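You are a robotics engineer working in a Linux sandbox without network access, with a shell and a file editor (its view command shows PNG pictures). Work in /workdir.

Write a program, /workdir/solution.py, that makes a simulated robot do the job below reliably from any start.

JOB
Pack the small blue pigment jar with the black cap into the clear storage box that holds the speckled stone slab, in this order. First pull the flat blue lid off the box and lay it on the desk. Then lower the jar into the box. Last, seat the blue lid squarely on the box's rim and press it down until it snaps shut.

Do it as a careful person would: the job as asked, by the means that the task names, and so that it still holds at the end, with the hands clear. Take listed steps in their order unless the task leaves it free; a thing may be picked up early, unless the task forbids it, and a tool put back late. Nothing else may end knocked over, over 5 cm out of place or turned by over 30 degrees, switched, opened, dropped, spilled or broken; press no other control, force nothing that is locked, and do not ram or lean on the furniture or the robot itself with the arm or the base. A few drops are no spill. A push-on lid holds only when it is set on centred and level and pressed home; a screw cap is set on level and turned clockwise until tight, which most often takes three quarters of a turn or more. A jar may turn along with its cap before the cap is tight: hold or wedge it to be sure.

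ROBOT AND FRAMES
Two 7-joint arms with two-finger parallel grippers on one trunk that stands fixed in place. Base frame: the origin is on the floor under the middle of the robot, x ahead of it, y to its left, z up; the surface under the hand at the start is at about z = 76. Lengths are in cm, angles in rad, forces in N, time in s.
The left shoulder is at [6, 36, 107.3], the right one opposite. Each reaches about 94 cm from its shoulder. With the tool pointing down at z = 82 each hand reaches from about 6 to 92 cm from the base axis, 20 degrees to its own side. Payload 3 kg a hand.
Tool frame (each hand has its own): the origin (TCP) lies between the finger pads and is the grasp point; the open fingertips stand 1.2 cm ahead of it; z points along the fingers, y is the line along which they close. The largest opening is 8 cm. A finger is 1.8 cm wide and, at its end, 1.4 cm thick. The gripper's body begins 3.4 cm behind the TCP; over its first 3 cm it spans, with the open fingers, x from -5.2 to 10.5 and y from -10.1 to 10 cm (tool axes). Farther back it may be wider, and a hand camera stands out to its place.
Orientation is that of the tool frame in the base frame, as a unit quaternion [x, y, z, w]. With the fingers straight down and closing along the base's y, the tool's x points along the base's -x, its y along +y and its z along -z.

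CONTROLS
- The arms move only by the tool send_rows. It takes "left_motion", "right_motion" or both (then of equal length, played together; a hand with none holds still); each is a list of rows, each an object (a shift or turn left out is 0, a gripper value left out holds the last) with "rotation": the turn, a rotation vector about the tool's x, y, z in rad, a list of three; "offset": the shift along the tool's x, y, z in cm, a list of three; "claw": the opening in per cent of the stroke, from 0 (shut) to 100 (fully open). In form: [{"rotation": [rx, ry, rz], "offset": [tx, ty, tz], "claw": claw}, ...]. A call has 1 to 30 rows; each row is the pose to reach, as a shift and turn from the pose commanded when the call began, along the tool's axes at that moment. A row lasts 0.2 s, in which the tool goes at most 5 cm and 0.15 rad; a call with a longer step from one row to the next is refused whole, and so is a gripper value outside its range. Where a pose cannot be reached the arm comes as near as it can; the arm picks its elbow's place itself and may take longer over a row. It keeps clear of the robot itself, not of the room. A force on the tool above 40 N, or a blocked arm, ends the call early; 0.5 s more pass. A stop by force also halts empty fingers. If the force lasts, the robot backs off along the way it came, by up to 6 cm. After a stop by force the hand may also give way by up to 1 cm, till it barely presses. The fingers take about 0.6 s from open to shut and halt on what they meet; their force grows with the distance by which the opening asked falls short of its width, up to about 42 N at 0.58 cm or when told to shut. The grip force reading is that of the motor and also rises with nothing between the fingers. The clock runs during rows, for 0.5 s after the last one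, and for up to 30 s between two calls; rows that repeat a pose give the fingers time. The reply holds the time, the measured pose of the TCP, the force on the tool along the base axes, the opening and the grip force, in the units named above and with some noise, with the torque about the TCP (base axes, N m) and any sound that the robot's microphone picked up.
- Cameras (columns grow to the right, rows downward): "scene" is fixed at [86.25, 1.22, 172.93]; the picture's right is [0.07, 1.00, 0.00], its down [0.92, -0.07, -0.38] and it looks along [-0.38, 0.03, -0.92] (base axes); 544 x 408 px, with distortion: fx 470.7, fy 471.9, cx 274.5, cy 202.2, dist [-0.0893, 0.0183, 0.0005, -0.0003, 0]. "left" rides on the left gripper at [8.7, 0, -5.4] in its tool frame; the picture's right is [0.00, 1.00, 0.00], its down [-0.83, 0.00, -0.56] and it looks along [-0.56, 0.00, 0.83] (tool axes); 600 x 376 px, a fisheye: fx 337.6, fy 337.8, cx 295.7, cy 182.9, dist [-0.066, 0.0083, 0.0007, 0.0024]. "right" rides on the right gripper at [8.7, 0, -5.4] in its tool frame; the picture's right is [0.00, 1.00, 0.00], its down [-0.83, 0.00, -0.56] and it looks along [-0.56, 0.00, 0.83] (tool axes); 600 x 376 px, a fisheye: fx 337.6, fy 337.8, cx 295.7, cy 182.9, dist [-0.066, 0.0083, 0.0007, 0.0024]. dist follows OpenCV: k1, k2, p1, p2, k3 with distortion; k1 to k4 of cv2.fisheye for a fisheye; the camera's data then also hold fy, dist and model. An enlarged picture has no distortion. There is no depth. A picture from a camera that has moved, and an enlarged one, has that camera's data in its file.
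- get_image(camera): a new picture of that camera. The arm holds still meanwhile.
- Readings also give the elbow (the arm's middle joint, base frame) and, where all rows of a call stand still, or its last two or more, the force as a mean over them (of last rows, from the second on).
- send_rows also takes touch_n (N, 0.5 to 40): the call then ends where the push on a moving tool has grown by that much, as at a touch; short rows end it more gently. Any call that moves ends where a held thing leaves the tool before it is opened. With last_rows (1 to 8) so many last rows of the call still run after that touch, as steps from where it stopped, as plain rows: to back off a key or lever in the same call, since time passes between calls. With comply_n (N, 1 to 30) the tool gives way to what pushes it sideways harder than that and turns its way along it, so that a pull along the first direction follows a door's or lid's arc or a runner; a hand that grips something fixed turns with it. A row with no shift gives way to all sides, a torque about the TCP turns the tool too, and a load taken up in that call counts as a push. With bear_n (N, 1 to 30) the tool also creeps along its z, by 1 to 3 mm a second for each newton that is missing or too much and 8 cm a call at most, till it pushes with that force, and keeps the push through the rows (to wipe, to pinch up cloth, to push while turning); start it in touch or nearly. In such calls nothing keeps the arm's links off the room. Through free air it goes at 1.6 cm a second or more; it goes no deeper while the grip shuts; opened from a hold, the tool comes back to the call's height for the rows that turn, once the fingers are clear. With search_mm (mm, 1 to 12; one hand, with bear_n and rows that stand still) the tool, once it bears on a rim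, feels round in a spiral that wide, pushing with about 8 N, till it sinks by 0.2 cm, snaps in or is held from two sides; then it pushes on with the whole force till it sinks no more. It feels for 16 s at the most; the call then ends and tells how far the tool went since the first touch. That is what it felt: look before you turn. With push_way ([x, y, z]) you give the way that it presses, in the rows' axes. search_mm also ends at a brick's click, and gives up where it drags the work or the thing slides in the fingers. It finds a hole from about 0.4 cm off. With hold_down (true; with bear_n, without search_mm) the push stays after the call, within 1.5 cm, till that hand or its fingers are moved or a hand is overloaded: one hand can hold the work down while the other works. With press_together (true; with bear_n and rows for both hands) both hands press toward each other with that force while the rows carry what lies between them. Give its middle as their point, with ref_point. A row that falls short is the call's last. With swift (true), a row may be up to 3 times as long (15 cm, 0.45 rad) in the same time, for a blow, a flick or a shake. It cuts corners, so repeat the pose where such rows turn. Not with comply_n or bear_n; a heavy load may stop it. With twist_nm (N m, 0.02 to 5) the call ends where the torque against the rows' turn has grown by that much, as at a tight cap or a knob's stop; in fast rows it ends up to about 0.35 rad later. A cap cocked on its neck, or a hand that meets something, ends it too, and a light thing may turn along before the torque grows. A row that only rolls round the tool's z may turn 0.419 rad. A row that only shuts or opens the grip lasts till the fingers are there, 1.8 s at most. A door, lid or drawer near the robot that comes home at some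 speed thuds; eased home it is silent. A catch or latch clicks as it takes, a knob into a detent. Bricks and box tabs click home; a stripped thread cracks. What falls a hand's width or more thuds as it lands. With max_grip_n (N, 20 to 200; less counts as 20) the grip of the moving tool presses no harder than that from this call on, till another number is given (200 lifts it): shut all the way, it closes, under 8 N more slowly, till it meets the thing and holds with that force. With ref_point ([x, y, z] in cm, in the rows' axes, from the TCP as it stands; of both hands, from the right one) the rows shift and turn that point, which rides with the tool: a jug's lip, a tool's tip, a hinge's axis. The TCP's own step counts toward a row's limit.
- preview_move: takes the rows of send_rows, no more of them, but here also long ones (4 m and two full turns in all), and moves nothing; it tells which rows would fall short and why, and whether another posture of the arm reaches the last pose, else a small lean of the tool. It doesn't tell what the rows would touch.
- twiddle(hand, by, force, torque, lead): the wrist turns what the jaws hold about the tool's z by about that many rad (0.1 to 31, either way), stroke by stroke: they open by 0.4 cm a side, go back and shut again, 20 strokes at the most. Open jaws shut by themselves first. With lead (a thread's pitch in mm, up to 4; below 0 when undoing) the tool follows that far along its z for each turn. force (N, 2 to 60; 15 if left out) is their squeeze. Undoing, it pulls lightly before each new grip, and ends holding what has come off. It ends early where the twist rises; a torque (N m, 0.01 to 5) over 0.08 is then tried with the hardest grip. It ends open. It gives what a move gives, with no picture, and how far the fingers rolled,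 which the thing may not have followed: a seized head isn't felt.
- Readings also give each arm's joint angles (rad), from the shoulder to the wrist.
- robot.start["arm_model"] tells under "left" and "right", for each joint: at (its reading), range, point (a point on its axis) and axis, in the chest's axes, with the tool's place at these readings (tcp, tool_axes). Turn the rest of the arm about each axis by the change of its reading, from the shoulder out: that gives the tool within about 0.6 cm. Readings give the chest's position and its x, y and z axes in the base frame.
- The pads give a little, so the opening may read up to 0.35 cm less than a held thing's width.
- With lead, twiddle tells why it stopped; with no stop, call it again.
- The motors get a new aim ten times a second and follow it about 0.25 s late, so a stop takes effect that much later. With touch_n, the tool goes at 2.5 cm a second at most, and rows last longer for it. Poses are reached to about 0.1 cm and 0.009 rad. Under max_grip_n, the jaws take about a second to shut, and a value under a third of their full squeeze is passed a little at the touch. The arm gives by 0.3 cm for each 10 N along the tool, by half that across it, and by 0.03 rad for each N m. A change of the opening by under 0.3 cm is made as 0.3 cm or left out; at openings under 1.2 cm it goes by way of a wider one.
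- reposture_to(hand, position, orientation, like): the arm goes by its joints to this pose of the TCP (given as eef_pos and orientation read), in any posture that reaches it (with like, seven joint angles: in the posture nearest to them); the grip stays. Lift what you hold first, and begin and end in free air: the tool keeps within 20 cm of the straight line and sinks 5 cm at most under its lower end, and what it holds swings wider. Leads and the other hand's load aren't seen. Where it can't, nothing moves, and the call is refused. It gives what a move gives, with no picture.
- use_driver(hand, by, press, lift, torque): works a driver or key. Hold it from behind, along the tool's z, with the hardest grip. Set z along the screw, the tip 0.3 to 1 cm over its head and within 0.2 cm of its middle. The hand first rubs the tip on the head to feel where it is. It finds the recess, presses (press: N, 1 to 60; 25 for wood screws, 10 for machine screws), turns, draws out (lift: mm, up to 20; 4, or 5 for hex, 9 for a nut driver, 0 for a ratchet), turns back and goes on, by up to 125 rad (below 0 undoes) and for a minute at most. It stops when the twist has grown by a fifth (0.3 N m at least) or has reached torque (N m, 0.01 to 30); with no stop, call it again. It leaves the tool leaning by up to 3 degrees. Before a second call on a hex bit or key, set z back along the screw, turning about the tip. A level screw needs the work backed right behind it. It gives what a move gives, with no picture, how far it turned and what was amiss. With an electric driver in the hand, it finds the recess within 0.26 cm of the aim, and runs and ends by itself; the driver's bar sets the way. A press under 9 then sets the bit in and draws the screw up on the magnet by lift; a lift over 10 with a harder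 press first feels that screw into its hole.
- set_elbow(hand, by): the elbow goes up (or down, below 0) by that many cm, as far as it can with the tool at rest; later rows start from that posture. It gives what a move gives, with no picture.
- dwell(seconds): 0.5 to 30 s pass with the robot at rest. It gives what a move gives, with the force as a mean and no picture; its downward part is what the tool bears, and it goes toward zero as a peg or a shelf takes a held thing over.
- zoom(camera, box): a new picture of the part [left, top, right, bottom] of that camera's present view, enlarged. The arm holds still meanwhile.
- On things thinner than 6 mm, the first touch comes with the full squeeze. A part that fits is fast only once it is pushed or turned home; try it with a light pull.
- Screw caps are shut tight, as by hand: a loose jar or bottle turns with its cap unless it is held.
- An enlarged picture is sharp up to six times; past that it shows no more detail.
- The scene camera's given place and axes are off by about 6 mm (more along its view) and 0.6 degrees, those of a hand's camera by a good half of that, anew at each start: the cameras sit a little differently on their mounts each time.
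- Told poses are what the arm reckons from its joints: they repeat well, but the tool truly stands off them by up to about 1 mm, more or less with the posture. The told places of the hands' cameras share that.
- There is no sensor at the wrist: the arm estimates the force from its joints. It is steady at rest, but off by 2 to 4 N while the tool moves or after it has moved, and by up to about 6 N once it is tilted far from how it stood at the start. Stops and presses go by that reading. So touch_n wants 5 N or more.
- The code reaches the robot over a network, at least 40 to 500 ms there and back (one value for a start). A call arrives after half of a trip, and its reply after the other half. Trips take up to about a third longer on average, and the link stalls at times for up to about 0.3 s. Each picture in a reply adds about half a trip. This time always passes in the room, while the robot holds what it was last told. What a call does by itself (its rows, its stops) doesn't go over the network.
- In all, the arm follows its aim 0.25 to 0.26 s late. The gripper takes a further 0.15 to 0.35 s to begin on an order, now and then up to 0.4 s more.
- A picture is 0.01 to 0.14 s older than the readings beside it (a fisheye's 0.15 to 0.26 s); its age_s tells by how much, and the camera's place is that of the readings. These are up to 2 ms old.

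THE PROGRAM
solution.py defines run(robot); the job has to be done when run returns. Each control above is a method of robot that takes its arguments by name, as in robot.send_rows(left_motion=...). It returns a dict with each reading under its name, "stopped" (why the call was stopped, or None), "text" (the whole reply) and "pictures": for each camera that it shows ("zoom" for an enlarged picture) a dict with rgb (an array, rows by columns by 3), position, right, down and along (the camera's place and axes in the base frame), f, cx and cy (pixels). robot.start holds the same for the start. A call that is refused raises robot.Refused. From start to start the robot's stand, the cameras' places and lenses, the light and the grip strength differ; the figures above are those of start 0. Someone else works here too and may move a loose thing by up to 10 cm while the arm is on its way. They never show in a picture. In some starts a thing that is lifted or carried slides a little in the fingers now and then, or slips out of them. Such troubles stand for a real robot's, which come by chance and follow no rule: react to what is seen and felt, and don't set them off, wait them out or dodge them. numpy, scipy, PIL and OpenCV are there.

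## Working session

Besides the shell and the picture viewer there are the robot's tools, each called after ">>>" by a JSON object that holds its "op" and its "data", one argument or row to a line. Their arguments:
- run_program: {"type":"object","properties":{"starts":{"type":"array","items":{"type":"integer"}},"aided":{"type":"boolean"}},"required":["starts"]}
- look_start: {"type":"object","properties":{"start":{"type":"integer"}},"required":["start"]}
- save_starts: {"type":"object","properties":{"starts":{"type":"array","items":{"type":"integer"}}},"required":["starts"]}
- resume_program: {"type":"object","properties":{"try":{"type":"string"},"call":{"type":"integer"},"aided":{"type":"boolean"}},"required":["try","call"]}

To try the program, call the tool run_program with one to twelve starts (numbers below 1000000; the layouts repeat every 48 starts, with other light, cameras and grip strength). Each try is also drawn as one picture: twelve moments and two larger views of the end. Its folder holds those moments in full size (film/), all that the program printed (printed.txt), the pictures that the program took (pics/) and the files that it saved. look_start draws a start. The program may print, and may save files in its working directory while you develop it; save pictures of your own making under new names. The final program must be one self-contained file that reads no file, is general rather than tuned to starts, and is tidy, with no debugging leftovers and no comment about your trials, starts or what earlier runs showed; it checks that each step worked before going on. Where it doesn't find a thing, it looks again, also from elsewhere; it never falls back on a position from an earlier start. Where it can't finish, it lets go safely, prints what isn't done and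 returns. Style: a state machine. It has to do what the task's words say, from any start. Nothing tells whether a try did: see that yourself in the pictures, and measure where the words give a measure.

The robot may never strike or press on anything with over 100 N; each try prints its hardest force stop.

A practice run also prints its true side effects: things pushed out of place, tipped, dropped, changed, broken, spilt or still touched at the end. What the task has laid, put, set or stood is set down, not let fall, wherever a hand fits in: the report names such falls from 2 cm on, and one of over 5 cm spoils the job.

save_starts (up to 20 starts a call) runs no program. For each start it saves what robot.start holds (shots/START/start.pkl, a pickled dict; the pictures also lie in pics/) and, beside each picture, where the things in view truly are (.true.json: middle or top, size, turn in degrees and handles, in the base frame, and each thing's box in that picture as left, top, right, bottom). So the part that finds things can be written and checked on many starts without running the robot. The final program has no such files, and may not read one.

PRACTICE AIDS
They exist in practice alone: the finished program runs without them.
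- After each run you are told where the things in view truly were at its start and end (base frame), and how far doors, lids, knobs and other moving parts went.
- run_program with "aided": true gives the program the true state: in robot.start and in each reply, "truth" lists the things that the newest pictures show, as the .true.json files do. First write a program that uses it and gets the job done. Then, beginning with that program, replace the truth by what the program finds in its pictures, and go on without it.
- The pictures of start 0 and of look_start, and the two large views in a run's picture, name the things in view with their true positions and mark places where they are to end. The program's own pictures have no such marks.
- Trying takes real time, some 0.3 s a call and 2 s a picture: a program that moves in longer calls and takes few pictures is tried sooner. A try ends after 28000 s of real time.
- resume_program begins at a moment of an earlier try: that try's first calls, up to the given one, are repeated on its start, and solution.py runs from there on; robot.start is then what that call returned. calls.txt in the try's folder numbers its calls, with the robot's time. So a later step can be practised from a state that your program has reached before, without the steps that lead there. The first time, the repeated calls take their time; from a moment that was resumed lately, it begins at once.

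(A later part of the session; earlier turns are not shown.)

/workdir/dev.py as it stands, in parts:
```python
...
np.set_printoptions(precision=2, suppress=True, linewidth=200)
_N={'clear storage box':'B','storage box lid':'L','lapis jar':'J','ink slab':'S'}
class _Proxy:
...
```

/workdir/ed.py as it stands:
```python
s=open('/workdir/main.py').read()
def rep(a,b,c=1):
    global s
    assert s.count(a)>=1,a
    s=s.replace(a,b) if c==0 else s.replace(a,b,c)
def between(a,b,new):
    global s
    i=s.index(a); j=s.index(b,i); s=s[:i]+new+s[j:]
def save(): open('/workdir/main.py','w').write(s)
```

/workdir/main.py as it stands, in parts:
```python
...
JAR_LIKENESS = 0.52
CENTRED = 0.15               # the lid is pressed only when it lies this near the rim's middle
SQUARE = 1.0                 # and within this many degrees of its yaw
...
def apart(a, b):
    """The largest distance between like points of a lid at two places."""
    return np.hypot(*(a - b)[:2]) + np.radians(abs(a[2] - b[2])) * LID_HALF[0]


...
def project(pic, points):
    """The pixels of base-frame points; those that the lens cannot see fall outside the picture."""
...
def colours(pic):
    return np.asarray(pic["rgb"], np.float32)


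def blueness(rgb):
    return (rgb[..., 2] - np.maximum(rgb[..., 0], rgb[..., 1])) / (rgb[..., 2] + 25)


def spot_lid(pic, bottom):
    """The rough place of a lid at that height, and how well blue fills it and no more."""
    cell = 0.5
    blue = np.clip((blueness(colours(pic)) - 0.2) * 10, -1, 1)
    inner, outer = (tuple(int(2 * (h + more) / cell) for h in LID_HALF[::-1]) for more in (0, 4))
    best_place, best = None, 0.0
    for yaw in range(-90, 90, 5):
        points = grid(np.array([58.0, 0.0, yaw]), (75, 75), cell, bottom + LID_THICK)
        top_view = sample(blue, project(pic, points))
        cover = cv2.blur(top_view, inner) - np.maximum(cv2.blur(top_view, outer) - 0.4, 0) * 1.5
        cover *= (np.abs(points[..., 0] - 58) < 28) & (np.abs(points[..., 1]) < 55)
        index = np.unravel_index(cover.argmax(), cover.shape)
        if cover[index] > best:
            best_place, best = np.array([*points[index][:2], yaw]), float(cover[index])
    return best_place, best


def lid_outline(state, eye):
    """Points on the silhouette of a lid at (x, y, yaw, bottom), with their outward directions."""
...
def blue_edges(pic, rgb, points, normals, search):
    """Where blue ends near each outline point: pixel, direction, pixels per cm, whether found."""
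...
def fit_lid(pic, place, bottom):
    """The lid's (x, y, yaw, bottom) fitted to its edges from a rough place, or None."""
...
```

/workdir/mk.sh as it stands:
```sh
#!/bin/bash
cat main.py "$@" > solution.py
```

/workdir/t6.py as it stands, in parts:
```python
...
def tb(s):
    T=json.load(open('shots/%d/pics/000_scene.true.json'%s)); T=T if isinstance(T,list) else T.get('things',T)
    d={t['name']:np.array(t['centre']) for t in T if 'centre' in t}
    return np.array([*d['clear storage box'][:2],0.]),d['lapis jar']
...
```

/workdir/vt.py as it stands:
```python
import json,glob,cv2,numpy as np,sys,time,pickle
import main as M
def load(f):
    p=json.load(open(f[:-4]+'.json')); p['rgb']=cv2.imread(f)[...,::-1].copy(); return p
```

View /tmp/z.png

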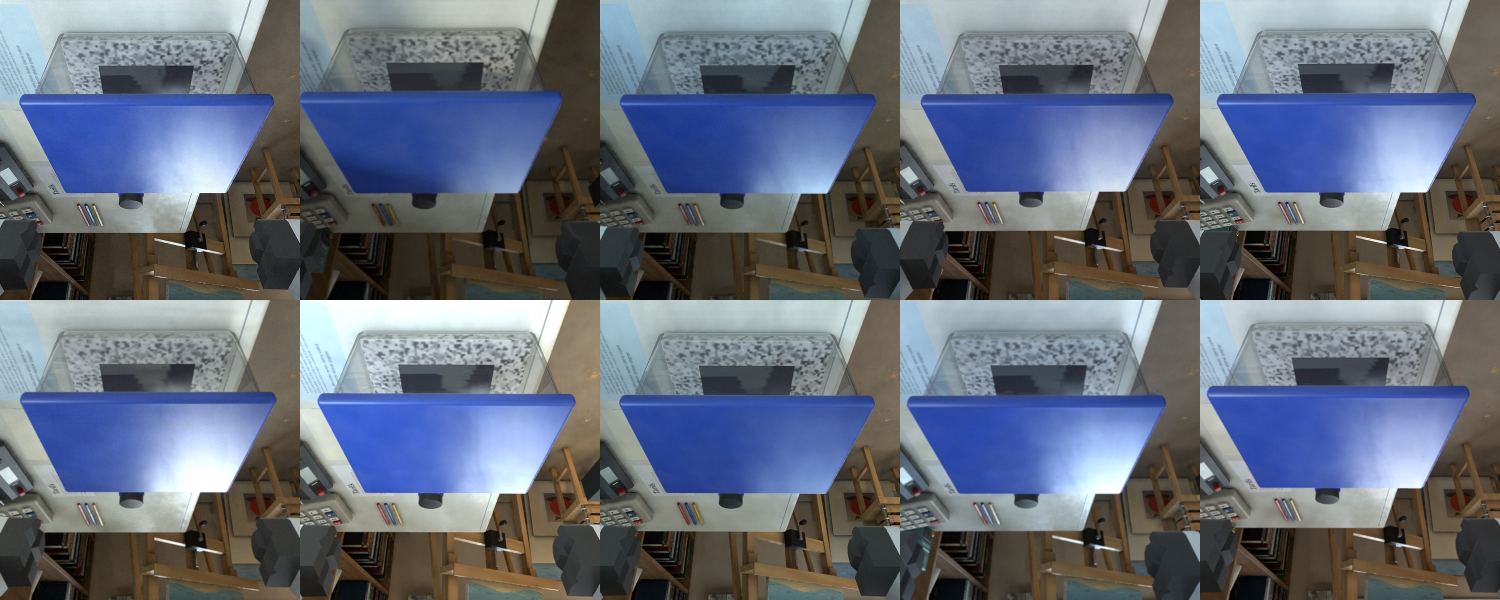

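```bash
cd /workdir && cat > t12.py <<'EOF'
from vt import *
import re
np.set_printoptions(precision=2,suppress=True)
from scipy.optimize import least_squares
from multiprocessing import Pool
def per_edge(pic,state):
    rgb = cv2.GaussianBlur(M.colours(pic), (0, 0), 0.8); eye=np.array(pic['position'],float)
    edges, across, scales, found = M.blue_edges(pic, rgb, *M.lid_outline(state, eye), 0.2)
    px=M.project(pic,M.lid_outline(state,eye)[0]); m=np.sum((px-edges)*across,axis=1)/scales
    return (found&(np.abs(m)<0.15)).reshape(4,-1).mean(axis=1)
def one(f):
    p=load(f); pos=np.array(p['position']); bottom=M.RIM if pos[2]>100 else M.DESK
    guess=np.array([pos[0],pos[1]+27.3,0.])
    if (M.blueness(M.colours(p))>0.2).mean()<0.08: return None
    s=M.fit_lid(p,guess,bottom)
    g,c=M.spot_lid(p,bottom)
    if s is None: return (0,f,None,c)
    e=per_edge(p,s); return (np.sort(e)[1],f,e,c)
fs=sorted(glob.glob('runs/02[12]*/pics/*zoom.png')+glob.glob('runs/03[04567]*/pics/*zoom.png'))
with Pool(4) as P: R=[r for r in P.map(one,fs) if r]
R.sort(key=lambda r:r[0]); print(len(R))
for r in R[:14]: print(r[1][5:],r[2],round(r[3],2))
print(np.sort([r[3] for r in R])[:12])
EOF
nproc; time python3 t12.py
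```

```text
2
171
034_start17/pics/003_zoom.png [0.67 1.   1.   0.5 ] 0.41
034_start17/pics/107_zoom.png [0.67 1.   0.93 0.53] 0.42
034_start17/pics/031_zoom.png [0.7  1.   0.97 0.53] 0.44
022_start11/pics/029_zoom.png [0.83 1.   1.   0.57] 0.49
022_start11/pics/104_zoom.png [0.83 1.   0.87 0.6 ] 0.52
030_start3/pics/003_zoom.png [0.83 1.   1.   0.73] 0.65
034_start16/pics/003_zoom.png [0.83 1.   1.   0.57] 0.5
034_start16/pics/107_zoom.png [0.83 1.   1.   0.6 ] 0.57
037_start504/pics/033_zoom.png [0.83 1.   1.   0.5 ] 0.32
037_start504/pics/108_zoom.png [0.83 1.   1.   0.53] 0.31
021_start0/pics/003_zoom.png [0.87 1.   1.   0.63] 0.59
021_start0/pics/029_zoom.png [0.87 1.   1.   0.63] 0.62
021_start0/pics/119_zoom.png [0.87 1.   0.97 0.6 ] 0.6
021_start1/pics/003_zoom.png [0.87 1.   1.   0.5 ] 0.46
[0.28 0.29 0.3  0.31 0.32 0.32 0.4  0.41 0.42 0.42 0.42 0.43]
real	0m21.801s
user	0m41.057s
sys	0m1.329s
```

```bash
cd /workdir && cat > t13.py <<'EOF'
from vt import *
import types,os
np.set_printoptions(precision=2,suppress=True)
from multiprocessing import Pool
src=open('main.py').read()
V={}
for name,lo in (('old','-1'),('new','-0.3')):
    m=types.ModuleType(name); exec(src.replace('- 0.2) * 10, -1, 1)','- 0.2) * 10, %s, 1)'%lo),m.__dict__); V[name]=m
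def one(f):
    p=load(f); pos=np.array(p['position']); out=[]
    if 'zoom' in f:
        bottom=M.RIM if pos[2]>100 else M.DESK
        t=M.fit_lid(p,np.array([pos[0],pos[1]+27.3,0.]),bottom); t=None if t is None else t[:3]
    else:
        bottom=M.RIM; T=json.load(open(f[:-4]+'.true.json')); T=T if isinstance(T,list) else T.get('things',T)
        t=[np.array([*x['centre'][:2],0]) for x in T if x['name']=='storage box lid']; t=t[0] if t else None
    for m in V.values():
        g,c=m.spot_lid(p,bottom); s=m.fit_lid(p,g,bottom) if g is not None and c>0.3 else None
        out.append((c,'none' if s is None else 'ok' if t is not None and M.apart(s[:3],t)<3 else 'WRONG', 0 if t is None or g is None else M.apart(g,t)))
    return f,t is not None,out
fs=sorted(glob.glob('runs/03[04567]*/pics/*zoom.png'))+sorted(glob.glob('shots/*/pics/*.png'))
with Pool(2) as P: R=P.map(one,fs)
from collections import Counter
for kind in ('zoom','scene','right','left'):
    for k,n in enumerate(V):
        r=[x for x in R if kind in x[0]]
        print(kind,n,dict(Counter((x[1],x[2][k][1]) for x in r)),'mincover',round(min([x[2][k][0] for x in r if x[2][k][1]=='ok']),2),'maxcover absent',round(max([0]+[x[2][k][0] for x in r if not x[1]]),2))
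EOF
ls shots/0 shots/0/pics | head -20; time python3 t13.py
```

```text
shots/0:
pics
start.pkl

shots/0/pics:
000_left.json
000_left.png
000_left.true.json
000_right.json
000_right.png
000_right.true.json
000_scene.json
000_scene.png
000_scene.true.json
zoom old {(True, 'ok'): 110, (False, 'none'): 68, (True, 'none'): 4} mincover 0.31 maxcover absent 0.0
zoom new {(True, 'ok'): 114, (False, 'none'): 68} mincover 0.44 maxcover absent 0.05
scene old {(True, 'ok'): 47, (True, 'none'): 1} mincover 0.76 maxcover absent 0
scene new {(True, 'ok'): 47, (True, 'none'): 1} mincover 0.83 maxcover absent 0
right old {(True, 'ok'): 47, (True, 'none'): 1} mincover 0.48 maxcover absent 0
right new {(True, 'ok'): 47, (True, 'none'): 1} mincover 0.48 maxcover absent 0
left old {(True, 'ok'): 39, (True, 'none'): 9} mincover 0.39 maxcover absent 0
left new {(True, 'ok'): 39, (True, 'none'): 9} mincover 0.41 maxcover absent 0
real	1m20.748s
user	2m28.954s
sys	0m3.032s
```

```bash
cd /workdir && cat > e9.py <<'EOF'
from ed import *
rep('''    """The rough place of a lid at that height, and how well blue fills it and no more."""
    cell = 0.5
    blue = np.clip((blueness(colours(pic)) - 0.2) * 10, -1, 1)
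''','''    """The rough place of a lid at that height, and how well blue fills it and no more."""
    cell = 0.5
    blue = np.clip((blueness(colours(pic)) - 0.2) * 10, -0.3, 1)    # lenient on glare
''')
rep('CENTRED = 0.15 ','CENTRED = 0.25 ')
save()
EOF
python3 e9.py && ./mk.sh && python3 - <<'EOF'
from PIL import Image, ImageDraw
import glob
W=Image.new('RGB',(1600,750))
for r,s in enumerate((100,605,706)):
    fs=sorted(glob.glob(f'/workdir/runs/037_start{s}/pics/*_left.png'))[1:]
    print(s,[f[-12:-9] for f in fs])
    pick={100:[2,3,4,-1],605:[2,3,4,-1],706:[2,3,-3,-1]}[s]
    for c,i in enumerate(pick):
        m=Image.open(fs[i]).convert('RGB').resize((400,250)); ImageDraw.Draw(m).text((4,4),f'{s} {fs[i][-12:]}',fill='red'); W.paste(m,(c*400,r*250))
W.save('/tmp/m.png')
EOF
grep -n "" runs/037_start605/calls.txt | sed -n 44,66p | cut -d: -f2 | tr '\n' ';'
```

```text
100 ['060', '063', '067', '081', '083', '085', '089', '108']
605 ['056', '058', '062', '075', '078', '082', '100']
706 ['055', '057', '061', '076', '078', '082', '103', '106', '109', '127']
44 74.0 s send_rows;45 74.0 s get_image;46 76.3 s send_rows;47 76.4 s get_image;48 79.4 s send_rows;49 82.8 s send_rows;50 82.9 s get_image;51 83.7 s send_rows;52 86.7 s send_rows;53 91.1 s send_rows;54 93.2 s send_rows;55 95.4 s send_rows;56 97.2 s send_rows;57 99.0 s send_rows;58 99.0 s zoom;59 102.5 s send_rows;60 102.5 s get_image;61 104.6 s send_rows;62 104.7 s get_image;63 107.7 s send_rows;64 111.1 s send_rows;65 111.2 s get_image;66 112.0 s send_rows;
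```

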